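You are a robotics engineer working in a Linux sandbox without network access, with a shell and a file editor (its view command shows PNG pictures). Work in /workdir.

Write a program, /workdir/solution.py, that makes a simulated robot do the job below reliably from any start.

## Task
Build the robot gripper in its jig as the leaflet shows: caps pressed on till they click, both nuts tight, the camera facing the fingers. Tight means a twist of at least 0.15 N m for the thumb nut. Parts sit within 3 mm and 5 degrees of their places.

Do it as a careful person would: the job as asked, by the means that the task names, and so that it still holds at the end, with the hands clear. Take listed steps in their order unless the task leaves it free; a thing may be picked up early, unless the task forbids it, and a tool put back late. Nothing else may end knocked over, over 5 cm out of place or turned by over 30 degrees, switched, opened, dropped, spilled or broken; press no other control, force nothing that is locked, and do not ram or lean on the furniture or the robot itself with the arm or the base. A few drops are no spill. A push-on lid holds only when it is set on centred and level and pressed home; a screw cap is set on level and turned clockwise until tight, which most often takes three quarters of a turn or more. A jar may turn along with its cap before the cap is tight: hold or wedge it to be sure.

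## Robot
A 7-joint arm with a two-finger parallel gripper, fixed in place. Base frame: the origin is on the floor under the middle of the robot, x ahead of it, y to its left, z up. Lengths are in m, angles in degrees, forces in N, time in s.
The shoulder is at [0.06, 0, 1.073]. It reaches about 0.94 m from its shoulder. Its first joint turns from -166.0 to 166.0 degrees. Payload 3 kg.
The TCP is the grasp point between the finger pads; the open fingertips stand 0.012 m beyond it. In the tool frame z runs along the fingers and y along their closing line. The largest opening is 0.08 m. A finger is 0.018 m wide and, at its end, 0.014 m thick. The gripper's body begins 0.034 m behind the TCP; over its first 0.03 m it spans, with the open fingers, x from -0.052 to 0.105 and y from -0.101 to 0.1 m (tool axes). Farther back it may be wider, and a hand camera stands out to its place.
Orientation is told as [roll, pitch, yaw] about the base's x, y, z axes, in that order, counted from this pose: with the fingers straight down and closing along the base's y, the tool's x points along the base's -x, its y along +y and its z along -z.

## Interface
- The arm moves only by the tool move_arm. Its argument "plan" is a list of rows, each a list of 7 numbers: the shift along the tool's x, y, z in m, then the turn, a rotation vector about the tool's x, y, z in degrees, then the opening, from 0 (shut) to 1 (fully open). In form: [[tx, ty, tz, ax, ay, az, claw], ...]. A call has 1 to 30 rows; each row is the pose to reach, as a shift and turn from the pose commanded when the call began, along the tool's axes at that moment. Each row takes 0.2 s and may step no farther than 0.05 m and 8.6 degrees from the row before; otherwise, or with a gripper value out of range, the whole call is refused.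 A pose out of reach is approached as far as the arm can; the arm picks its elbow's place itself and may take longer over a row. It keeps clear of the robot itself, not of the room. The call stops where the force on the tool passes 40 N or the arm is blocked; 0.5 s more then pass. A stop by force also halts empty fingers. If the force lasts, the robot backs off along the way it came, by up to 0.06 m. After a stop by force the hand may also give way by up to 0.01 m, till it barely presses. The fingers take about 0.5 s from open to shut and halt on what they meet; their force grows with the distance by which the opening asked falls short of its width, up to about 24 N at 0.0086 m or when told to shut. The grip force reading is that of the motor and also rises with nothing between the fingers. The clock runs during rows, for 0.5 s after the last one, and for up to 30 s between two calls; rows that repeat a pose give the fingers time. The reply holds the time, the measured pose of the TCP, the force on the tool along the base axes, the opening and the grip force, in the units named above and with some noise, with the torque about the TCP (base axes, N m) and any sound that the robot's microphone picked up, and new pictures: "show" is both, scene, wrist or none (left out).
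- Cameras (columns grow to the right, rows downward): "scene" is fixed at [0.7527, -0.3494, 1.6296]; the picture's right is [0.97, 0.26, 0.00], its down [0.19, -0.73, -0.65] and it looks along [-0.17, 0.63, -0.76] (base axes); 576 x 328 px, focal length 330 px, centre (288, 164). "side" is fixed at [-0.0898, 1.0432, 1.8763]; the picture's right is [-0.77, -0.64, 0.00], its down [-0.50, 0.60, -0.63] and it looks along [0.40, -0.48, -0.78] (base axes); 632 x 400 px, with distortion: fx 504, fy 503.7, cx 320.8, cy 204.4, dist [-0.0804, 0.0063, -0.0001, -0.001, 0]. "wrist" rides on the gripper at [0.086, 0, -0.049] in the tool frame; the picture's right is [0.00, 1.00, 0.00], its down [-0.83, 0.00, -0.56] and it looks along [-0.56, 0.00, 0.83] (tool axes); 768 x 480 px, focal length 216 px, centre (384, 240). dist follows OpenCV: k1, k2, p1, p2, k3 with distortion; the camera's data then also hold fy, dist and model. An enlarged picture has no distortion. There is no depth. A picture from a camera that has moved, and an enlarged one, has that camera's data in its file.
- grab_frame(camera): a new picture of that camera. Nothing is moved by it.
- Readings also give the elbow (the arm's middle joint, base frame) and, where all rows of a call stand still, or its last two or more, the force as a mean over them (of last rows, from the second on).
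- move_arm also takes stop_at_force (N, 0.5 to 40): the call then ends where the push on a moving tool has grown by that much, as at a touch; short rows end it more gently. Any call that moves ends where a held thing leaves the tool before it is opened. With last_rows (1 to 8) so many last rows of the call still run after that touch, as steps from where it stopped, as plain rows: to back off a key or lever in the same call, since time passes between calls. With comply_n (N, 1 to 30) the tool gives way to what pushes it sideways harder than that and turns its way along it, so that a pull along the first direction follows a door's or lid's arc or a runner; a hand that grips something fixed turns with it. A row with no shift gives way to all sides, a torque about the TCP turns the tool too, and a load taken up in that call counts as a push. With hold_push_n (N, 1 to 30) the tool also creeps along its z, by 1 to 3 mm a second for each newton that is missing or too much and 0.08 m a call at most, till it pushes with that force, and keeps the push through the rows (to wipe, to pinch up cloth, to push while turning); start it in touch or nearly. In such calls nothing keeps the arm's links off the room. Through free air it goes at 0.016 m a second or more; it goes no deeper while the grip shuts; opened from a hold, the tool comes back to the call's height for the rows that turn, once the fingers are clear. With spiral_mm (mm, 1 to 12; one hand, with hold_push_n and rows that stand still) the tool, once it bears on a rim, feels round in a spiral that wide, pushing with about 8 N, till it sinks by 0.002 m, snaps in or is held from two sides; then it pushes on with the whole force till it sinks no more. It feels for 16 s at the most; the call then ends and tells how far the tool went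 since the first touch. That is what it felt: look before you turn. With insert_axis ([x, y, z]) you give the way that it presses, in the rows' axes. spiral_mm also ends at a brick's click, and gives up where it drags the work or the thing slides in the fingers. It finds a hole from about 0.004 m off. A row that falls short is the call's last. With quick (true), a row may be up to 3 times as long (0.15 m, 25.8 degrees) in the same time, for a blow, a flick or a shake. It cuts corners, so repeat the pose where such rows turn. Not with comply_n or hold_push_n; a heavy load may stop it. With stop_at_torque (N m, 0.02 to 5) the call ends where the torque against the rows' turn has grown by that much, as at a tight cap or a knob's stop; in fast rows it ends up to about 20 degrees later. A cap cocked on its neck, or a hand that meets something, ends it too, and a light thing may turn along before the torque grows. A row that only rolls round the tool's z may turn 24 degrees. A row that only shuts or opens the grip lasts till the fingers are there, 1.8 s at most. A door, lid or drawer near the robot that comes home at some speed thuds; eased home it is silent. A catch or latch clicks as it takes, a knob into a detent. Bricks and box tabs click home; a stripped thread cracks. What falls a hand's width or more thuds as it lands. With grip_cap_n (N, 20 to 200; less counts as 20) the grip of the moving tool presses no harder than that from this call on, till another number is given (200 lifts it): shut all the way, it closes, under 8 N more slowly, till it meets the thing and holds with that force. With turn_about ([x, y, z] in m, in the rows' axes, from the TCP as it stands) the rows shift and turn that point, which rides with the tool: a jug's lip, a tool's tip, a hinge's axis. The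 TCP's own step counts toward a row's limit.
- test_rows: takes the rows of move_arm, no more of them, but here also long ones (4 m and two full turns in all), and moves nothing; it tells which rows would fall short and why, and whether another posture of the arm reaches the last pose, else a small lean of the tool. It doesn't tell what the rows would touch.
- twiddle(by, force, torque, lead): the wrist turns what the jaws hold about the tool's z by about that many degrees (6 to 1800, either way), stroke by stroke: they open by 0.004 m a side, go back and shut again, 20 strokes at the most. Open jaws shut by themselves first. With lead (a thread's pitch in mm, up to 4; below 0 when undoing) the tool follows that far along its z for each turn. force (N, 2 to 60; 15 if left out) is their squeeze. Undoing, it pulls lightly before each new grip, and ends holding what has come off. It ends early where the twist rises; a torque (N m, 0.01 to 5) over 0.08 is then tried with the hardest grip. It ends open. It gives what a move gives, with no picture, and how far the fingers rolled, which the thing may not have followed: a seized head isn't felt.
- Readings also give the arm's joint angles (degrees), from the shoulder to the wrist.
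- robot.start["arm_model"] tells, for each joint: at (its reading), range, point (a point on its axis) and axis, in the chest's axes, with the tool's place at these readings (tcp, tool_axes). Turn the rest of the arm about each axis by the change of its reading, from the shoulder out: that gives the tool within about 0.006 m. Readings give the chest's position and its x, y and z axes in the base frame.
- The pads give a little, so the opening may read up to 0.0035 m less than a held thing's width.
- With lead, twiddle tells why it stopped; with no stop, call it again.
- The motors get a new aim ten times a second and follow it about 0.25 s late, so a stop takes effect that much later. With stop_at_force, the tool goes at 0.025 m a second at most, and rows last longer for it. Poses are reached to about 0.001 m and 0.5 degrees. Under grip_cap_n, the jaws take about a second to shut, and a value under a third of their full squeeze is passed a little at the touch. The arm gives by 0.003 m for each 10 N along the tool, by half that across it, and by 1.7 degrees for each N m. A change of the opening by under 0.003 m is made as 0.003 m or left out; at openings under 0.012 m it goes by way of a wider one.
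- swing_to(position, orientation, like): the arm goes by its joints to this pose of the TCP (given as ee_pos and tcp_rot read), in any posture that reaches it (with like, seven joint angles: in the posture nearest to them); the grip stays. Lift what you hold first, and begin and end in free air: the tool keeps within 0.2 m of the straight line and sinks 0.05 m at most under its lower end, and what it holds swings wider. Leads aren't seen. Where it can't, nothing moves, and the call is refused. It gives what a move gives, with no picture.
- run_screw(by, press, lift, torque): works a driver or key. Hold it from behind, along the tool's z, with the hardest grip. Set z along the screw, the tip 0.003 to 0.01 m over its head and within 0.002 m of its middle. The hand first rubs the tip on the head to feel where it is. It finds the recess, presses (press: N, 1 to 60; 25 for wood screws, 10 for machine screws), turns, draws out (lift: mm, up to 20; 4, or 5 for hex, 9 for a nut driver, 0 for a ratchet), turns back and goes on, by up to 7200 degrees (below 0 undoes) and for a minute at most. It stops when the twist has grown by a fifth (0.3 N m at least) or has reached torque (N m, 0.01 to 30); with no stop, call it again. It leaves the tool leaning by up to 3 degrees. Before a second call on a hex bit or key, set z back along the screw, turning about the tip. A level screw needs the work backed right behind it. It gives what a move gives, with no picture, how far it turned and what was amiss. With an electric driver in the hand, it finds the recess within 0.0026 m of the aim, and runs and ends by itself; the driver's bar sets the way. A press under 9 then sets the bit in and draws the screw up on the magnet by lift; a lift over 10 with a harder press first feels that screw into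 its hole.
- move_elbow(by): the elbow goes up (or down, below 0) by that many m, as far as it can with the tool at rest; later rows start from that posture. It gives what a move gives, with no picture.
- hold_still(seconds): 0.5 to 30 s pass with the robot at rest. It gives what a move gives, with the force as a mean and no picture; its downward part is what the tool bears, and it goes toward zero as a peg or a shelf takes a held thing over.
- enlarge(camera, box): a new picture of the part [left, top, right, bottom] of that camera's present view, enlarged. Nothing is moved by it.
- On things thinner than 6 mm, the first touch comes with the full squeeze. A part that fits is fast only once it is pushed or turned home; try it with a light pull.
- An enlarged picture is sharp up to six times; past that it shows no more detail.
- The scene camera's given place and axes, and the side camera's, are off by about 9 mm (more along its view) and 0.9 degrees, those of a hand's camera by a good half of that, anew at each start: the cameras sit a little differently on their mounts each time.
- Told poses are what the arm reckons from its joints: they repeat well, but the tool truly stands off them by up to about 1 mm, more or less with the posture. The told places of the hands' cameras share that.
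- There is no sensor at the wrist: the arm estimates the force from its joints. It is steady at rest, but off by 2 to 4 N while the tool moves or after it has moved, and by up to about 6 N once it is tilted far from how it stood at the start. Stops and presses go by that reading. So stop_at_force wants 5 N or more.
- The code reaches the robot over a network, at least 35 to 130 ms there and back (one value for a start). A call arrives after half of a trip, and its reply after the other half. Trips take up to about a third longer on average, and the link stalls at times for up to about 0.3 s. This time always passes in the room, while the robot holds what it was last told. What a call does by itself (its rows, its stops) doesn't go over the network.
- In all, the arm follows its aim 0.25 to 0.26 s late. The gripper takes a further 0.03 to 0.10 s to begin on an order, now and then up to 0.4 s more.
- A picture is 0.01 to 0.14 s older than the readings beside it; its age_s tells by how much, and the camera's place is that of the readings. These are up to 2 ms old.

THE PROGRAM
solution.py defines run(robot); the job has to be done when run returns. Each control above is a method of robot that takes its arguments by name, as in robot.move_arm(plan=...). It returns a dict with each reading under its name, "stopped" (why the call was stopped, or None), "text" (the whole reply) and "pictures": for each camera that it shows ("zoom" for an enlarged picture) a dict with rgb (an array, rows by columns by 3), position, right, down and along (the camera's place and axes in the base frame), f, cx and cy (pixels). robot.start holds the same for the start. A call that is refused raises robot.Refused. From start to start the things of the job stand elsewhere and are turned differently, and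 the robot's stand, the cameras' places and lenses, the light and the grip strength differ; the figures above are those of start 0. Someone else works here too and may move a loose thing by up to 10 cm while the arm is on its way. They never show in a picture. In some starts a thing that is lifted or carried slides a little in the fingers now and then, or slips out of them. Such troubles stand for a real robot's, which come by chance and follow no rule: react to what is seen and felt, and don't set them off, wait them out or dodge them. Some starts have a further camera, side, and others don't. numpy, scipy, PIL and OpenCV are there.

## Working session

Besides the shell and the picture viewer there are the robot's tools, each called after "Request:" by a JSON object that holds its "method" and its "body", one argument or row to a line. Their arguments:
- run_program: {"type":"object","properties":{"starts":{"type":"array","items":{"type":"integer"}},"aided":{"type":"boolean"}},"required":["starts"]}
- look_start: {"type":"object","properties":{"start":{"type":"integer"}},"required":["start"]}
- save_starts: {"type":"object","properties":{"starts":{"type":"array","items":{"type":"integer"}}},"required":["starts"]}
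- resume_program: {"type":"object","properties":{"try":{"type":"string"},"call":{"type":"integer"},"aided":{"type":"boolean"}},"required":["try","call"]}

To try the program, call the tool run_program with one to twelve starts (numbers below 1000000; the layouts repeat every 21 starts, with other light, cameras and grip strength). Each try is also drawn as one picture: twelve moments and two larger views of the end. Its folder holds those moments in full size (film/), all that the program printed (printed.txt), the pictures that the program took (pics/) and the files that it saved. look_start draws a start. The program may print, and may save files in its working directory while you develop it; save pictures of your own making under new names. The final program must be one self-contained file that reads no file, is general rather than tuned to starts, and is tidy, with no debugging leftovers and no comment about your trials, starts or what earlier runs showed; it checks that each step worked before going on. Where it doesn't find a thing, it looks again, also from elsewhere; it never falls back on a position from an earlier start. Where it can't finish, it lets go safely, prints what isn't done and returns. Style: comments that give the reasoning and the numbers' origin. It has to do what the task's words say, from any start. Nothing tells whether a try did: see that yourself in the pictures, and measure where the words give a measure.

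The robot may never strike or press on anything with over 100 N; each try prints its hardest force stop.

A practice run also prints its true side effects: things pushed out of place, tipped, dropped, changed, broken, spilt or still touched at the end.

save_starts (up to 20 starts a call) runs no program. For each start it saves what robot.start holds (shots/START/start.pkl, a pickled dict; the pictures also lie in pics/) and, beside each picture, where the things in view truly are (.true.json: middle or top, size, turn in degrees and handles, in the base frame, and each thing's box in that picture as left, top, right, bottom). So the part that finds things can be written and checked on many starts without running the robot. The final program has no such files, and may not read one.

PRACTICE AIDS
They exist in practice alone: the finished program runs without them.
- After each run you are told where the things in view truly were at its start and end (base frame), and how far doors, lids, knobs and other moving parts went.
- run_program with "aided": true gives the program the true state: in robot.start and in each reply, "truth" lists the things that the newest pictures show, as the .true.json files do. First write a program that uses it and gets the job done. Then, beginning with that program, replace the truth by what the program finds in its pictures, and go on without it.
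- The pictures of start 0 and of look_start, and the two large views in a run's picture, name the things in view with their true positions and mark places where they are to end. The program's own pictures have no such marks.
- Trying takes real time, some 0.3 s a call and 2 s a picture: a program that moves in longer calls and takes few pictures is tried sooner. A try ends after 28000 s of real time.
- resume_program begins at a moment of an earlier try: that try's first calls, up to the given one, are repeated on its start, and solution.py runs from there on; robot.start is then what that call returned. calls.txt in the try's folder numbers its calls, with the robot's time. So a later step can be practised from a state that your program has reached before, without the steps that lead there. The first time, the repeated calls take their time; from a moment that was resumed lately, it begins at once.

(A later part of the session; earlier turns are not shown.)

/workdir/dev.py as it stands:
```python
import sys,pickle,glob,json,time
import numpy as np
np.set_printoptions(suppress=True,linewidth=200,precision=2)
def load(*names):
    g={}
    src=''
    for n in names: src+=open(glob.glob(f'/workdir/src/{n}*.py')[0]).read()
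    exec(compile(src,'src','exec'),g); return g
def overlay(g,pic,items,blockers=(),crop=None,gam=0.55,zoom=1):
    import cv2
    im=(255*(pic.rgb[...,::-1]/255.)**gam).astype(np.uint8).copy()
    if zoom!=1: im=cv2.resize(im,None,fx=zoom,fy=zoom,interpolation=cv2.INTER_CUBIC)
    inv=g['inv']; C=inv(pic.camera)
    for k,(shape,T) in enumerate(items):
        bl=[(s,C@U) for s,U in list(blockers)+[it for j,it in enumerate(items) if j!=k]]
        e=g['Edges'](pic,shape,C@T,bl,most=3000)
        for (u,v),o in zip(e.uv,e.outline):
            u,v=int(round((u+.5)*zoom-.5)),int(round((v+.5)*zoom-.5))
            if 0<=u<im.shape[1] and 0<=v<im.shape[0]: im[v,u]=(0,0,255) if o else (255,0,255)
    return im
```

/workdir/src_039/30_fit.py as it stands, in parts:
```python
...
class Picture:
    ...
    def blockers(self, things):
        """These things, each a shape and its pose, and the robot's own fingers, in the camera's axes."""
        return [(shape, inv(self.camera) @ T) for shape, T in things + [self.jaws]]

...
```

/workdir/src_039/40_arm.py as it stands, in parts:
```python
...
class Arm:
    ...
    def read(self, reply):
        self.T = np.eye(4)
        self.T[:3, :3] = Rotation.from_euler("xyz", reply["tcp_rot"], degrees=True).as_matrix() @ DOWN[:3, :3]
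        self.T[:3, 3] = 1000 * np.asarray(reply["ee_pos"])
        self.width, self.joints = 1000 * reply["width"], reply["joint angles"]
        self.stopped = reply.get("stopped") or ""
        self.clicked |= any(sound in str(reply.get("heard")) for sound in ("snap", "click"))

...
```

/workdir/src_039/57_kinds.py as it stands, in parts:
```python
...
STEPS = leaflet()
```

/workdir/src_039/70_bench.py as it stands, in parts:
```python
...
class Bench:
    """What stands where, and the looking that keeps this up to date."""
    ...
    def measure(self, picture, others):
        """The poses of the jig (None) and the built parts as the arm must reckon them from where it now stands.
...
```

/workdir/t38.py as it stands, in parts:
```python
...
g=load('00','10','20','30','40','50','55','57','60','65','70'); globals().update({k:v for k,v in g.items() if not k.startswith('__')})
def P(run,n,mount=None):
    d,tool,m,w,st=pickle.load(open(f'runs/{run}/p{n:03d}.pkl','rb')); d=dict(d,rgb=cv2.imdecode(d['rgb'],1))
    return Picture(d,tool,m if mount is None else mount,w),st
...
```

```bash
cd /workdir && d=$(ls -d runs/034_* | head -1); awk -F'[][ ]' '$2>=318 && $2<=356' $d/log.txt | cut -c1-230 | head -90; cat t42.py | head -30
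```

```text
[318 885]     move_arm 21  t668 [550.9 282.7 834. ] [ -0.2   0.1 149.7] F [-1.3 -0.3 -1.1] w26.0 g0 J [-28  46  58 120 -55  48 -84]  
[319 886]     look f=634
[319 887] < refit pad 1.00 [147.3 -39.9   0.  105.1   0. ] . . -> pad 1.00 [146.9 -39.7  -0.  105.8   0. ] cpu 0.0
[319 887]       fit sup 0.91 share 0.82 n 555 x [-0.    0.01 -0.03  0.    0.   -0.06] err [0.14 0.08 0.25 0.   0.   0.12]
[319 887]       fit sup 0.89 share 0.81 n 542 x [ 0.03  0.35 -0.04  0.    0.    0.67] err [0.14 0.08 0.25 0.   0.   0.11]
[319 887] < confirm pad 1.00 [147.3 -39.9   0.  105.1   0. ] -> pad 1.00 [146.9 -39.7  -0.  105.8   0. ] cpu 1.1
[320 890]     move_arm 10  t672 [550.5 284.1 779.4] [ -0.2   0.1 150.7] F [-0.9  0.   0.5] w26.0 g0 J [-22  51  52 118 -61  44 -82]  
[321 892]     move_arm 9 {'stop_at_force': 6} t674 [550.1 283.3 758.2] [  0.   -0.4 150.8] F [-1.   0.4  0.1] w26.0 g0 J [-21  53  49 116 -62  43 -82]  
[322 894]     look f=1124
[322 894] < refit pad 1.00 [146.9 -39.7  -0.  105.8   0. ] . . -> pad 1.00 [147.4 -39.9   0.3 105.9   0. ] cpu 0.0
[322 894]       fit sup 0.98 share 0.97 n 613 x [ 0.24 -0.46  0.28  0.    0.    0.05] err [0.13 0.07 0.1  0.   0.   0.1 ]
[323 896]     move_arm 1  t676 [550.1 283.3 758.2] [  0.   -0.4 150.8] F [-1.   0.2  0.3] w14.5 g37 J [-21  53  49 116 -62  43 -82]  
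[323 896]       OFF [ 0.67 -0.15 -0.43] width 14.5
[323 896] < close_on pad 1.00 [147.4 -39.9   0.3 105.9   0. ] grasp(hold (-5.6, 0, 15) w16.2 tool [-5.6  0.  23.3 90. ] lean 0 open 26.2 cost 2.2 turn 0) -> True cpu 0.0
[323 896] < pick pad 1.00 [147.3 -39.9   0.  105.1   0. ] -> True cpu 1.3
[323 896] > insert right pad
[324 903]     move_arm 22  t681 [592.6 487.  855. ] [-0.4  0.  48.6] F [0.2 0.6 0. ] w14.5 g37 J [ 13  54  40  82 -38  59  13]  
[325 906]     move_arm 5  t682 [584.8 492.5 855.4] [-0.1  0.3 44.7] F [ 0.3 -0.2  0.2] w14.5 g37 J [ 14  54  40  82 -38  58  18]  
[326 907]     look f=774
[326 907]       HELD pad (-5.6, 0, 15) [-0.16  0.33 -0.04 -0.11  0.46  0.13]
[326 907] < look_at_held . . -> . cpu 0.1
[326 907]       fit sup 0.95 share 0.93 n 423 x [-0.16  0.33 -0.04 -0.11  0.46  0.13] err [0.16 0.03 0.14 0.18 0.45 0.19]
[326 907] < measure . . -> . cpu 0.1
[326 907]       fit sup 0.88 share 0.82 n 437 x [ 0.17  0.04  0.44  0.04 -0.03  0.06  0.    0.    0.    0.    0.    0.    0.    0.    0.    0.    0.    0.    0.    0.    0.    0.    0.    0.    0.    0.    0.    0.55  0.04  0.55] 
[327 910]     move_arm 6 {'stop_at_force': 6} t684 [584.3 492.1 847.2] [ 0.2 -0.6 45.6] F [-0.5 -0.4  0.1] w14.5 g37 J [ 13  54  40  83 -38  56  17]  
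[328 912]     move_arm 5 {'stop_at_force': 6} t686 [584.5 492.2 840.7] [ 0.2 -0.6 45.6] F [-1.1  0.2  0.2] w14.5 g37 J [ 13  54  40  83 -38  56  17]  
[329 919]     move_arm 14 {'stop_at_force': 8} t689 [584.4 492.  827.7] [-0.6 -0.6 45.5] F [-2.1 -0.7  5.3] w14.5 g37 J [ 14  55  38  83 -39  55  18]  
[329 919] < lower right pad [ 30.  125.6  66.3   0.6   0. ] 2.90 False -> True cpu 0.0
[329 919] > centre [ 30.2 125.8  66.3   0.1   0. ]
[329 919] < centre [ 30.2 125.8  66.3   0.1   0. ] -> None cpu 0.0
[330 922]     move_arm 1  t691 [584.3 491.9 827.8] [-0.5 -0.6 45.6] F [-0.9  0.5  1.2] w26.6 g0 J [ 14  55  38  83 -39  55  18]  
[331 925]     move_arm 6 {'stop_at_force': 15} t693 [584.4 492.  842.6] [-0.5 -0.6 45.6] F [ 0.2 -0.1  0.2] w26.6 g0 J [ 14  54  39  83 -38  56  17]  
[332 927]     move_arm 6  t694 [584.2 492.2 874.7] [-0.5 -0.6 45.6] F [-0.1 -0.7 -0.6] w26.6 g0 J [ 13  51  40  83 -37  58  16]  
[332 927] < insert right pad -> True cpu 0.3
[333 929]     look f=709
[333 929] < measure . . -> . cpu 0.2
[333 929]       fit sup 0.90 share 0.82 n 886 x [-0.11  0.4   0.43  0.03  0.01  0.08  0.    0.    0.    0.    0.    0.    0.    0.    0.    0.    0.    0.    0.    0.    0.   -0.    0.03  0.1  -0.    0.05  0.13  0.29 -0.06 -0.79] 
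[333 929]       SITS pad True [-0.17 -0.39  0.31] yaw 0.1 tilt 2.5
[333 929] < check right pad -> True cpu 0.4
[333 929]       fit sup 0.83 share 0.77 n 405 x [-0.4  -0.15  0.31 -1.82 -1.77  0.07] err [0.12 0.14 0.22 0.35 0.33 0.14]
[333 929] < do right pad -> None cpu 3.4
[333 929] SAVED 333 built 14
[333 929]       loose camera 0.75 [-310.6 -163.1    0.     3.2    0. ]; cover 0.91 [ 415.4 -115.2    0.   -90.1    0. ]; nut 0.94 [237.7 179.2   0.   45.1   0. ]; pad 0.94 [ 130.  -129.     0.  -151.3    0. ]
[333 929] > do left pad
[333 929] < next_part left pad -> pad 0.94 [ 130.  -129.     0.  -151.3    0. ] cpu 0.0
[333 929] > pick pad 0.94 [ 130.  -129.     0.  -151.3    0. ]
[334 933]     move_arm 14  t698 [483.9 235.  833.5] [ 0.   0.1 73.7] F [-0.5  1.4  0.2] w26.6 g0 J [-27  26  52 138 -41  32 -16]  
[335 934]     look f=705
[335 934] < refit pad 0.94 [ 130.  -129.     0.  -151.3    0. ] . . -> pad 1.00 [ 130.3 -129.2    0.1 -151.     0. ] cpu 0.0
[335 934]       fit sup 0.85 share 0.79 n 553 x [ 0.11 -0.26  0.05  0.    0.    0.31] err [0.04 0.14 0.23 0.   0.   0.1 ]
[335 934]       fit sup 0.88 share 0.81 n 542 x [-0.03 -0.03  0.05  0.    0.   -0.03] err [0.04 0.14 0.23 0.   0.   0.1 ]
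[335 934] < confirm pad 0.94 [ 130.  -129.     0.  -151.3    0. ] -> pad 1.00 [ 130.3 -129.2    0.1 -151.     0. ] cpu 0.6
[336 939]     move_arm 10  t702 [482.9 235.8 779.8] [ 0.   0.1 73.7] F [-0.7 -0.3  0.8] w26.6 g0 J [-19  34  41 135 -51  28  -9]  
[337 941]     move_arm 9 {'stop_at_force': 6} t704 [484.1 236.1 758.4] [ 0.   0.1 74.2] F [-1.2  0.6 -0.2] w26.6 g0 J [-16  37  38 133 -54  27  -7]  
[338 942]     look f=1145
[338 942] < refit pad 1.00 [ 130.3 -129.2    0.1 -151.     0. ] . . -> pad 1.00 [ 130.4 -129.2    0.5 -151.     0. ] cpu 0.0
[338 942]       fit sup 0.98 share 0.97 n 649 x [ 0.13 -0.12  0.48  0.    0.    0.05] err [0.04 0.14 0.1  0.   0.   0.1 ]
[339 943]     move_arm 1  t705 [484.2 236.2 758.6] [ 0.1 -0.2 74.2] F [-1.   0.4 -0.1] w14.5 g37 J [-16  37  38 133 -54  26  -7]  
[339 943]       OFF [ 0.9  0.4 -0.3] width 14.5
[339 943] < close_on pad 1.00 [ 130.4 -129.2    0.5 -151.     0. ] grasp(hold (-5.6, 0, 15) w16.2 tool [ -5.6   0.   23.3 -90. ] lean 0 open 26.2 cost 1.8 turn 0) -> True cpu 0.0
[339 943] < pick pad 0.94 [ 130.  -129.     0.  -151.3    0. ] -> True cpu 0.8
[339 943] > insert left pad
[340 951]     move_arm 22  t710 [308.3 448.1 773.9] [ 0.   0.1 84.6] F [-0.3 -0.3  0.2] w14.5 g37 J [ 11  40  44 129 -56  33  14]  
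[341 959]     move_arm 22  t715 [550.5 525.9 856. ] [ 0.3 -0.2 44.9] F [-0.9  0.3  0.4] w14.5 g37 J [ 17  53  40  83 -37  57  21]  
[342 962]     move_arm 4  t717 [548.9 527.4 855.8] [-0.1  0.1 44.4] F [-0.1 -0.9 -0.2] w14.5 g37 J [ 18  53  40  82 -37  58  22]  
[343 964]     look f=778
[343 964]       HELD pad (-5.6, 0, 15) [-0.46 -0.35  0.06  0.25  0.56  0.36]
[343 964] < look_at_held . . -> . cpu 0.1
[343 964]       fit sup 0.98 share 0.97 n 444 x [-0.46 -0.35  0.06  0.25  0.56  0.36] err [0.16 0.03 0.14 0.18 0.42 0.19]
[343 964] < measure . . -> . cpu 0.1
[343 964]       fit sup 0.75 share 0.71 n 768 x [-0.08  0.41  0.42 -0.01 -0.02 -0.03  0.    0.    0.    0.    0.    0.    0.    0.    0.    0.    0.    0.    0.    0.    0.    0.    0.    0.    0.    0.    0.    0.33  0.03 -0.64] 
[344 967]     move_arm 6 {'stop_at_force': 6} t719 [548.2 528.6 847.3] [-0.1 -0.4 46.2] F [-0.3  0.1  0. ] w14.5 g37 J [ 18  54  39  83 -38  57  20]  
[345 969]     move_arm 5 {'stop_at_force': 6} t720 [547.4 528.7 840.6] [ 0.2 -0.8 46.2] F [0.5 0.7 0.8] w14.5 g37 J [ 18  54  39  83 -38  55  20]  
[346 976]     move_arm 14 {'stop_at_force': 8} t724 [547.7 528.4 827.6] [ 0.7 -0.4 46.2] F [-0.6 -0.4  4.5] w14.5 g36 J [ 18  56  39  83 -38  55  20]  
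[346 976] < lower left pad [ -32.1  125.5   66.2 -179.1    0. ] 2.90 False -> True cpu 0.0
[346 976] > centre [-30.5 125.9  66.2 180.    0. ]
[347 980]     move_arm 3 {'stop_at_force': 8} t725 [548.8 528.3 827.7] [ 0.8 -0.4 46.2] F [-2.3  0.5  4.9] w14.5 g37 J [ 18  56  39  82 -38  55  20]  
[347 980] < centre [-30.5 125.9  66.2 180.    0. ] -> None cpu 0.0
[348 984]     move_arm 1  t726 [548.5 528.2 827.8] [ 0.6 -0.4 46.2] F [-1.2  0.7  0.7] w26.6 g0 J [ 18  56  39  82 -38  55  20]  
[349 987]     move_arm 6 {'stop_at_force': 15} t728 [549.3 526.7 842.3] [ 0.6 -0.4 46.2] F [ 0.5 -0.3 -0.9] w26.6 g0 J [ 18  54  39  83 -37  56  20]  
[350 988]     move_arm 6  t730 [549.8 526.7 873.9] [ 0.6 -0.4 46.2] F [-1.3  0.2 -0.7] w26.6 g0 J [ 17  51  40  83 -36  58  19]  
[350 988] < insert left pad -> True cpu 0.4
[351 990]     look f=706
[351 990] < measure . . -> . cpu 0.2
[351 990]       fit sup 0.84 share 0.73 n 1172 x [ 0.04  0.41  0.61 -0.04 -0.01 -0.1   0.    0.    0.    0.    0.    0.    0.    0.    0.    0.    0.    0.    0.    0.    0.    0.    0.    0.   -0.    0.06  0.09  0.4   0.06 -0.55]
[351 990]       SITS pad True [0.34 0.26 0.48] yaw 0.1 tilt 0.1
[351 990] < check left pad -> True cpu 0.4
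[351 990]       fit sup 0.86 share 0.83 n 466 x [-0.42  0.05  0.48 -0.02  0.1   0.14] err [0.14 0.14 0.23 0.35 0.36 0.13]
[351 990] < do left pad -> None cpu 1.6
[351 990] SAVED 351 built 15
"""replay of measure where its support was low"""
from t38 import *
import re,os
KINDS={st.kind.name:st.kind for st in STEPS}
fits=[]; F=g['Fit']
class F2(F):
    def __init__(s,*a,**k): F.__init__(s,*a,**k); fits.append(s)
g['Fit']=F2
for f in sorted(glob.glob('runs/03[46]_*/log.txt')):
    L=open(f,errors='replace').read().splitlines(); run=f.split('/')[1]; k=0
    for i,l in enumerate(L):
        if '< measure' in l and float(re.search(r'sup (\S+)',L[i+1])[1])<0.62:
            n=int(l[1:].split()[0])
            if not os.path.exists(f'runs/{run}/p{n:03d}.pkl') or k>3: continue
            k+=1; pic,st=P(run,n); b=Bench(None); b.jig=st['jig']; b.built=[STEPS[j] for j in st['built']]
            step=STEPS[len(b.built)]
            others=[(step.kind.shape, st['T']@st['held'] if st['kind'] else b.jig@step.seat)]
            fits.clear(); t=time.time(); b.measure(pic,others); best=max(fits[1:] or fits,key=lambda q:q.merit)
            print(run,n,len(b.built),'%.2f %d'%(fits[0].support,fits[0].merit),fits[0].x[:3],'-> %.2f %d'%(best.support,best.merit),best.x[:3],'%.1fs'%(time.time()-t))
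```

```bash
cd /workdir && cat t38.py | head -20; cat > t45.py <<'EOF'
"""where the pads stand in the jig's axes, picture by picture"""
from t38 import *
import re,os,sys
Fit,pose,inv,apply,about,twist=[g[k] for k in 'Fit pose inv apply about twist'.split()]
pads=[s for s in STEPS if 'pad' in s.name]
for f in sorted(glob.glob('runs/034_*/log.txt'))[int(sys.argv[1]):int(sys.argv[2])]:
    L=open(f,errors='replace').read().splitlines(); run=f.split('/')[1]; print(run)
    for i,l in enumerate(L):
        if '< measure' not in l: continue
        n=int(l[1:].split()[0])
        if not os.path.exists(f'runs/{run}/p{n:03d}.pkl'): continue
        pic,st=P(run,n); b=Bench(None); b.jig=st['jig']; b.built=[STEPS[j] for j in st['built']]
        if len(b.built)<13: continue
        step=STEPS[len(b.built)]
        others=[(step.kind.shape, st['T']@st['held'] if st['kind'] else b.jig@step.seat)]
        seen=b.measure(pic,others); J=seen[None]; view=inv(pic.camera); out=[]
        for p in pads:
            if p not in b.built and not (p is step and not st['kind']): out.append(' '*30); continue
            seat=J@p.seat; mid=apply(seat,p.kind.middle)
            bl=pic.blockers([(s.kind.shape,T) for s,T in seen.items() if s and s is not p]+([] if p is step else others))
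            ft=max((Fit([(pic,p.kind.shape,lambda x:view@about(mid,twist(x))@seat,bl)],[3,3,.3,.5,.5,3],start=[*(J[:2,0]*d),0,0,0,0]) for d in (-2,0,2)),key=lambda q:q.merit)
            o=J[:3,:3].T@ft.x[:3]
            out.append('x%5.1f y%5.1f yaw%5.1f s%.2f n%3d'%(o[0],o[1],ft.x[5],ft.support,ft.count))
        print('  ',n,'%-12s'%step.name[:12],'held ' if st['kind'] else 'check',' | '.join(out))
EOF
timeout 500 python t45.py 0 4
```

```text
"""replay of set_up"""
from dev import *
import cv2
g=load('00','10','20','30','40','50','55','57','60','65','70'); globals().update({k:v for k,v in g.items() if not k.startswith('__')})
def P(run,n,mount=None):
    d,tool,m,w,st=pickle.load(open(f'runs/{run}/p{n:03d}.pkl','rb')); d=dict(d,rgb=cv2.imdecode(d['rgb'],1))
    return Picture(d,tool,m if mount is None else mount,w),st
if __name__=='__main__':
    run=sys.argv[1]; close,st=P(run,4); told=st['told']; m=find_jaws(close,told); print('jaws',untwist(inv(told)@m))
    sights=[(close,jaws_shape(round(close.width,1)),lambda x:inv(told@twist(x)),())]
    starts=[(x,y,z,0,0,0) for x in range(-12,13,4) for y in range(-12,13,4) for z in range(-12,13,6)]
    fits=sorted((Fit(sights,[20,20,20,0,0,.5],(3,1.5,.7),s) for s in starts),key=lambda f:-f.count)
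    for f in fits[:30:3]: print(f.count,'%.2f %.2f'%(f.support,f.share),f.x)
    j=find_jig(P(run,6,m)[0],TABLE); print(j[:3,3],yaw_of(j))
    mm,jj,s=calibrate(m,pose(*j[:2,3],TABLE,yaw_of(j)),[P(run,n,m)[0] for n in (8,10,12,14)],close); print(untwist(inv(told)@mm),jj[:3,3],yaw_of(jj),s)
    cv2.imwrite('v/a.png',np.hstack([overlay(g,P(run,4,m)[0],[(jaws_shape(30.),close.tool)]),overlay(g,P(run,6,m)[0],[(JIG,j)])]))
034_start23
   326 right pad    held                                 |                               
   333 right pad    check x  1.2 y  0.1 yaw -0.5 s0.80 n424 |                               
   343 left pad     held  x  0.7 y  0.2 yaw -0.5 s0.67 n451 |                               
   351 left pad     check x  0.8 y  0.1 yaw -0.5 s0.77 n526 | x -2.2 y  0.4 yaw  1.2 s0.84 n474
   360 cover        held  x -2.0 y -0.0 yaw  0.0 s0.00 n  0 | x -2.0 y -0.0 yaw  0.0 s0.00 n  0
   367 cover        check x -2.0 y -0.0 yaw  0.0 s0.00 n  0 | x -2.0 y -0.0 yaw  0.0 s0.00 n  0
   388 right nut    held  x -2.0 y -0.0 yaw  0.0 s0.00 n  0 | x -2.0 y -0.0 yaw  0.0 s0.00 n  0
   394 right nut    held  x -2.0 y -0.0 yaw  0.0 s0.00 n  0 | x -2.0 y -0.0 yaw  0.0 s0.00 n  0
   408 right nut    check x -2.0 y  0.0 yaw  0.0 s0.00 n  0 | x -2.0 y  0.0 yaw  0.0 s0.00 n  0
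   455 left nut     held  x -2.0 y -0.0 yaw  0.0 s0.00 n  0 | x -1.5 y  0.9 yaw -0.3 s1.00 n  7
   469 left nut     check x -2.0 y  0.0 yaw  0.0 s0.00 n  0 | x -2.0 y  0.0 yaw  0.0 s0.00 n  0
   582 camera       held  x -2.0 y -0.0 yaw  0.0 s0.00 n  0 | x -2.0 y -0.0 yaw  0.0 s0.00 n  0
   589 camera       check x  1.2 y  0.5 yaw -0.1 s0.78 n 46 | x -1.5 y  0.6 yaw -0.3 s0.92 n 56
034_start26
   296 right pad    held                                 |                               
   304 right pad    check x  2.0 y -0.2 yaw -1.6 s0.81 n446 |                               
   313 left pad     held  x  2.1 y -0.0 yaw -1.7 s0.89 n578 |                               
   321 left pad     check x  2.0 y -0.2 yaw -1.6 s0.84 n560 | x -1.4 y  0.3 yaw  0.6 s0.85 n467
   349 cover        held  x -2.0 y -0.0 yaw  0.0 s0.00 n  0 | x -2.0 y -0.0 yaw  0.0 s0.00 n  0
   356 cover        check x -2.0 y  0.0 yaw  0.0 s0.00 n  0 | x -2.0 y  0.0 yaw  0.0 s0.00 n  0
   364 right nut    held  x -2.0 y -0.0 yaw  0.0 s0.00 n  0 | x -2.0 y -0.0 yaw  0.0 s0.00 n  0
   370 right nut    held  x -2.0 y -0.0 yaw  0.0 s0.00 n  0 | x -2.0 y -0.0 yaw  0.0 s0.00 n  0
   384 right nut    check x -2.0 y  0.0 yaw  0.0 s0.00 n  0 | x -2.0 y  0.0 yaw  0.0 s0.00 n  0
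   394 left nut     held  x -2.0 y -0.0 yaw  0.0 s0.00 n  0 | x -1.1 y  1.5 yaw -0.3 s1.00 n 11
   408 left nut     check x -2.0 y  0.0 yaw  0.0 s0.00 n  0 | x -2.0 y  0.0 yaw  0.0 s0.00 n  0
   417 camera       held  x -2.0 y -0.0 yaw  0.0 s0.00 n  0 | x -2.0 y -0.0 yaw  0.0 s0.00 n  0
   424 camera       check x  1.9 y -0.1 yaw -1.1 s0.90 n 67 | x -1.2 y  0.5 yaw -0.1 s0.90 n 80
034_start27
   303 right pad    held                                 |                               
   309 right pad    held                                 |                               
   316 right pad    check x  2.7 y  0.4 yaw -2.0 s0.85 n446 |                               
   325 left pad     held  x  2.0 y  0.9 yaw -1.9 s0.81 n599 |                               
   333 left pad     check x  2.5 y  0.5 yaw -2.0 s0.81 n562 | x -2.5 y -0.4 yaw  1.4 s0.85 n469
   342 cover        held  x -2.0 y  0.0 yaw  0.0 s0.00 n  0 | x -2.0 y  0.0 yaw  0.0 s0.00 n  0
   349 cover        check x -2.0 y  0.0 yaw  0.0 s0.00 n  0 | x -2.0 y  0.0 yaw  0.0 s0.00 n  0
   359 right nut    held  x -2.0 y -0.0 yaw  0.0 s0.00 n  0 | x -2.0 y -0.0 yaw  0.0 s0.00 n  0
   373 right nut    check x -2.0 y  0.0 yaw  0.0 s0.00 n  0 | x -2.0 y  0.0 yaw  0.0 s0.00 n  0
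   383 left nut     held  x -2.0 y -0.0 yaw  0.0 s0.00 n  0 | x -2.0 y -0.0 yaw  0.0 s0.00 n  0
   397 left nut     check x -2.0 y -0.0 yaw  0.0 s0.00 n  0 | x -2.0 y -0.0 yaw  0.0 s0.00 n  0
   421 camera       held  x -2.0 y -0.0 yaw  0.0 s0.00 n  0 | x -2.0 y -0.0 yaw  0.0 s0.00 n  0
   428 camera       check x  2.3 y  0.3 yaw -0.3 s0.98 n 71 | x -1.8 y -0.2 yaw  1.8 s0.95 n 74
034_start28
   278 right pad    held                                 |                               
   285 right pad    check x  1.2 y  0.7 yaw -0.9 s0.91 n565 |                               
   295 left pad     held  x  1.3 y  0.4 yaw -1.2 s0.76 n567 |                               
   301 left pad     held  x  1.3 y  0.4 yaw -1.3 s0.74 n566 |                               
   309 left pad     check x  1.5 y  0.6 yaw -1.0 s0.72 n548 | x -3.0 y  1.2 yaw  2.6 s0.74 n375
   318 cover        held  x -2.0 y -0.0 yaw  0.0 s0.00 n  0 | x -2.0 y -0.0 yaw  0.0 s0.00 n  0
   325 cover        check x -2.0 y -0.0 yaw  0.0 s0.00 n  0 | x -2.0 y -0.0 yaw  0.0 s0.00 n  0
   334 right nut    held  x -2.0 y  0.0 yaw  0.0 s0.00 n  0 | x -2.0 y  0.0 yaw  0.0 s0.00 n  0
   348 right nut    check x -2.0 y  0.0 yaw  0.0 s0.00 n  0 | x -2.0 y  0.0 yaw  0.0 s0.00 n  0
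   358 left nut     held  x -2.0 y -0.0 yaw  0.0 s0.00 n  0 | x -2.0 y -0.0 yaw  0.0 s0.00 n  0
   372 left nut     check x -2.0 y -0.0 yaw  0.0 s0.00 n  0 | x -2.0 y -0.0 yaw  0.0 s0.00 n  0
   382 camera       held  x -2.0 y -0.0 yaw  0.0 s0.00 n  0 | x -2.0 y -0.0 yaw  0.0 s0.00 n  0
   389 camera       check x  1.3 y  0.1 yaw  0.3 s0.90 n 49 | x -1.5 y  0.1 yaw -0.8 s0.97 n 48
```

```bash
cd /workdir && sed -n 1,75p src/65_grasp.py; grep -n "def shifted" -A4 src/10_geom.py; grep -n "def tool_pose" -A5 src/*.py
```

```text
# A grasp: the hold, the tool's pose in the part's axes, the way back from there, its cost, the opening that it comes
# with and, if it suits the part's seat, the turn of the part in that seat.
Grasp = collections.namedtuple("Grasp", "hold tool back cost opening turn", defaults=(0, None))


def raised(up):
    """The shortest turn that takes the direction `up` to the vertical."""
    return twist([0, 0, 0, *Rotation.align_vectors([[0, 0, 1]], [up])[0].as_rotvec(degrees=True)])


def pinches(kind, up):
    """Holds on whatever stands out on either side of a fallen part, where that lies well within the pads' friction."""
    holds = []
    for yaw in range(0, 180, 15):
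        axes = pose(*kind.centroid) @ inv(raised(up)) @ pose(yaw=yaw)
        points = apply(inv(axes), kind.shape.points)
        points = points[(np.abs(points[:, 0]) < 7) & (points[:, 2] > points[:, 2].min() + 4)]
        a, b = (points[out > out.max() - 0.7].mean(0) for out in (-points[:, 1], points[:, 1]))
        x, width, z = np.abs(b - a)
        if width < 70 and math.hypot(x, z) < 0.45 * width:
            closings = tuple(axes[:3, 1]), tuple(-axes[:3, 1])
            holds.append(Hold(tuple(apply(axes, (a + b) / 2)), (x + z) / 2 + 2, closings, width, 7, 0))
    return holds


@functools.lru_cache(maxsize=64)
def grasps(kind, up=(0.0, 0.0, 1.0), pitches=(0, 8, 15, -15, 30, -30, 45)):
    """All ways of putting the tool on the holds of a part in whose axes `up` points up.

    The hand can set a part down with up to 45 degrees of pitch, so for a fallen part it leans toward the part's top.
    """
    out = []
    for hold in kind.holds + (pinches(kind, up) if up[2] < 0.9 else []):
        depths = [(hold.depth, 0)] if up[2] > 0.98 else [(hold.depth + 2.5, 0), (hold.depth, 0.5), (hold.depth / 2, 2)]
        for closing in hold.closings:
            lean = math.degrees(math.asin(min(abs(np.dot(closing, up)), 1)))
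            if lean > 25:
                continue
            axes, side = pose(*hold.middle), np.cross(closing, up) / np.linalg.norm(np.cross(closing, up))
            axes[:3, :3] = np.transpose([side, closing, np.cross(side, closing)])
            for pitch, (depth, shy), aside in itertools.product(pitches, depths, {0, -hold.leeway, hold.leeway, 6, 8}):
                if abs(aside) > hold.leeway and (pitch < 45 or up[2] > 0.98):
                    continue
                # A pitched fingertip meets the part with its low corner, so that corner goes toward the middle.
                corner = math.copysign(8.8, pitch)
                x = corner * (1 - abs(pitch) / 45) + aside
                tool = axes @ tool_pose(x, 0, -depth, 0, pitch) @ pose(corner, 0, -TIP)
                cost = hold.cost + shy + abs(pitch) / 8 + 0.7 * abs(aside) + lean / 5
                out.append(Grasp(hold, tool, axes[:3, 2], cost + max(tilt_of(tool @ DOWN) - 47, 0) / 3))
    return out


# The gap between each finger and the part, the room kept round the fingers, and the cost of having no more.
ROOMS = ((5.0, 5.0, 0.0), (4.0, 2.5, 0.6), (3.0, 1.5, 1.4), (2.2, 0.9, 3.0))


def roomiest(relief, T, width, slide=0.0, own=None):
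    """(cost, opening, rise) of the roomiest way to stand at T with open jaws, raised by `slide` at most; or None.

    own: the shape of the part between the jaws and the tool's pose in its axes, if that has to be missed too.
    """
    if not in_reach(T):
        return None
    options = []
    for gap, margin, cost in ROOMS:
        points = hand_points(width + 2.4, width + 2 * gap, margin)
        rise = max(relief.arm_rise(T, points), 0.0)
        if rise <= slide and not (own and own[0].contains(apply(own[1], points[points[:, 2] > -40]), 0.3).any()):
            options.append((cost + 0.5 * rise + abs(unpack(T)[5] - 30) / 150, width + 2 * gap, rise))
            if rise == 0:
                break
    return min(options, default=None)


def suited_grasps(relief, step):
32:def shifted(T, x=0.0, y=0.0, z=0.0):
33-    return pose(x, y, z) @ T
34-
35-
36-def about(point, T):
src/40_arm.py:10:def tool_pose(x, y, z, yaw, pitch=0.0):
src/40_arm.py-11-    """With a positive pitch the camera's side of the hand is raised."""
src/40_arm.py-12-    return pose(x, y, z, yaw) @ twist([0, 0, 0, 0, pitch, 0]) @ DOWN
src/40_arm.py-13-
src/40_arm.py-14-
src/40_arm.py-15-def azimuth(point):
```

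```bash
cd /workdir && grep -n "    def go" -A22 src/40_arm.py; grep -n "    def feel" -A16 src/40_arm.py; grep -n "    def grip" -A12 src/40_arm.py; grep -n "    def look(" -A22 src/40_arm.py; cat mk.py | head -60; ls probes
```

```text
92:    def go(self, T, step=44.0):
93-        """A plain move through free air. The last pose is repeated so that the arm is at rest for a picture."""
94-        return self.follow(between(self.T, T, step) + [T, T])
95-
96-    def feel(self, T, step, force):
97-        """A slow move, `step` mm a row, that ends at a push of this many N. False if it did."""
98-        return self.follow(between(self.T, T, step, step) + [T], stop_at_force=force)
99-
100-    def straighten(self):
101-        """Rises clear of the bench and swings to the plain posture, with the elbow above the line to the hand.
102-
103-        The arm's own choice of posture drifts. Far from the plain one it errs otherwise than it did at the calibration,
104-        and it soon runs into the ends of its joints.
105-        """
106-        out, height = azimuth(self.T[:3, 3]), TABLE + 330
107-        self.go(drawn_in(shifted(self.T, z=height - self.T[2, 3])), 15)
108-        place = np.r_[SHOULDER[:2] + 560 * heading(out), height]
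109-        with contextlib.suppress(self.robot.Refused):    # nothing has moved then, and the old posture may yet do
110-            self.read(self.robot.swing_to(position=(place / 1000).tolist(), orientation=[0, 0, wrap(out + 45)],
111-                                          like=[out, 10, 0, 110, 0, 60, -45]))
112-        self.stuck = False
113-
114-    def grip(self, opening):
96:    def feel(self, T, step, force):
97-        """A slow move, `step` mm a row, that ends at a push of this many N. False if it did."""
98-        return self.follow(between(self.T, T, step, step) + [T], stop_at_force=force)
99-
100-    def straighten(self):
101-        """Rises clear of the bench and swings to the plain posture, with the elbow above the line to the hand.
102-
103-        The arm's own choice of posture drifts. Far from the plain one it errs otherwise than it did at the calibration,
104-        and it soon runs into the ends of its joints.
105-        """
106-        out, height = azimuth(self.T[:3, 3]), TABLE + 330
107-        self.go(drawn_in(shifted(self.T, z=height - self.T[2, 3])), 15)
108-        place = np.r_[SHOULDER[:2] + 560 * heading(out), height]
109-        with contextlib.suppress(self.robot.Refused):    # nothing has moved then, and the old posture may yet do
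110-            self.read(self.robot.swing_to(position=(place / 1000).tolist(), orientation=[0, 0, wrap(out + 45)],
111-                                          like=[out, 10, 0, 110, 0, 60, -45]))
112-        self.stuck = False
114:    def grip(self, opening):
115-        self.opening = float(np.clip(opening, 0, 80))
116-        self.follow([self.T])
117-
118-    def screw(self, by, **options):
119-        """Turns a nut, whose thread has a pitch of 0.8 mm, with the hardest grip. How far the fingers rolled."""
120-        reply = self.robot.twiddle(by=by, force=60, lead=math.copysign(0.8, by), **options)
121-        self.read(reply)
122-        self.opening = self.width
123-        return reply.get("fingers rolled", 0)
124-
125-    def look(self, points=None):
126-        """A picture that is enlarged as far as it can be with all these points in it."""
125:    def look(self, points=None):
126-        """A picture that is enlarged as far as it can be with all these points in it."""
127-        whole = Picture(self.lens, self.T, self.mount, self.width)
128-        low, high = np.zeros(2), whole.size
129-        if points is not None:
130-            uv = np.clip(whole.project(points), low, high)
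131-            low, high = uv.min(0), uv.max(0)
132-        half = whole.size / 2 * np.clip(((high - low) / whole.size).max(), 1 / 6, 1)    # sharp up to six times
133-        middle = np.clip((low + high) / 2, half, whole.size - half)
134-        reply = self.robot.enlarge(camera="wrist", box=[float(v) for v in (*(middle - half), *(middle + half))])
135-        return Picture(reply["pictures"]["zoom"], self.T, self.mount, self.width)
136-
137-
"""mk.py [until] [run call [statefile]] [+probe.py] -> dev solution.py"""
import sys,glob,base64,zlib,ast,pickle
extra=[a[1:] for a in sys.argv if a.startswith('+')]; a=[x for x in sys.argv if not x.startswith('+')]
until=int(a[1]) if len(a)>1 else 99
res=None
if len(a)>3:
    d=glob.glob(f'/workdir/runs/{a[2]}*')[0]
    st=pickle.load(open(f'{d}/{a[4]}.pkl' if len(a)>4 else f'{d}/s{int(a[3]):03d}.pkl','rb'))
    if isinstance(st,tuple): st=st[-1]
    res=(int(a[3]),base64.b64encode(zlib.compress(pickle.dumps(st))).decode())
src=''.join(open(f).read() for f in sorted(glob.glob('/workdir/src/[0-8]*.py')))
src+=f'\n_UNTIL={until}\n_RESUME={res!r}\n'+open('/workdir/devwrap.py').read()+''.join(open(f).read() for f in extra)
ast.parse(src); open('/workdir/solution.py','w').write(src); print(len(src.splitlines()),'lines')
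cock.py
drag.py
drop.py
finger.py
frame.py
nut1.py
nut2.py
nut3.py
push.py
scan.py
swing.py
```

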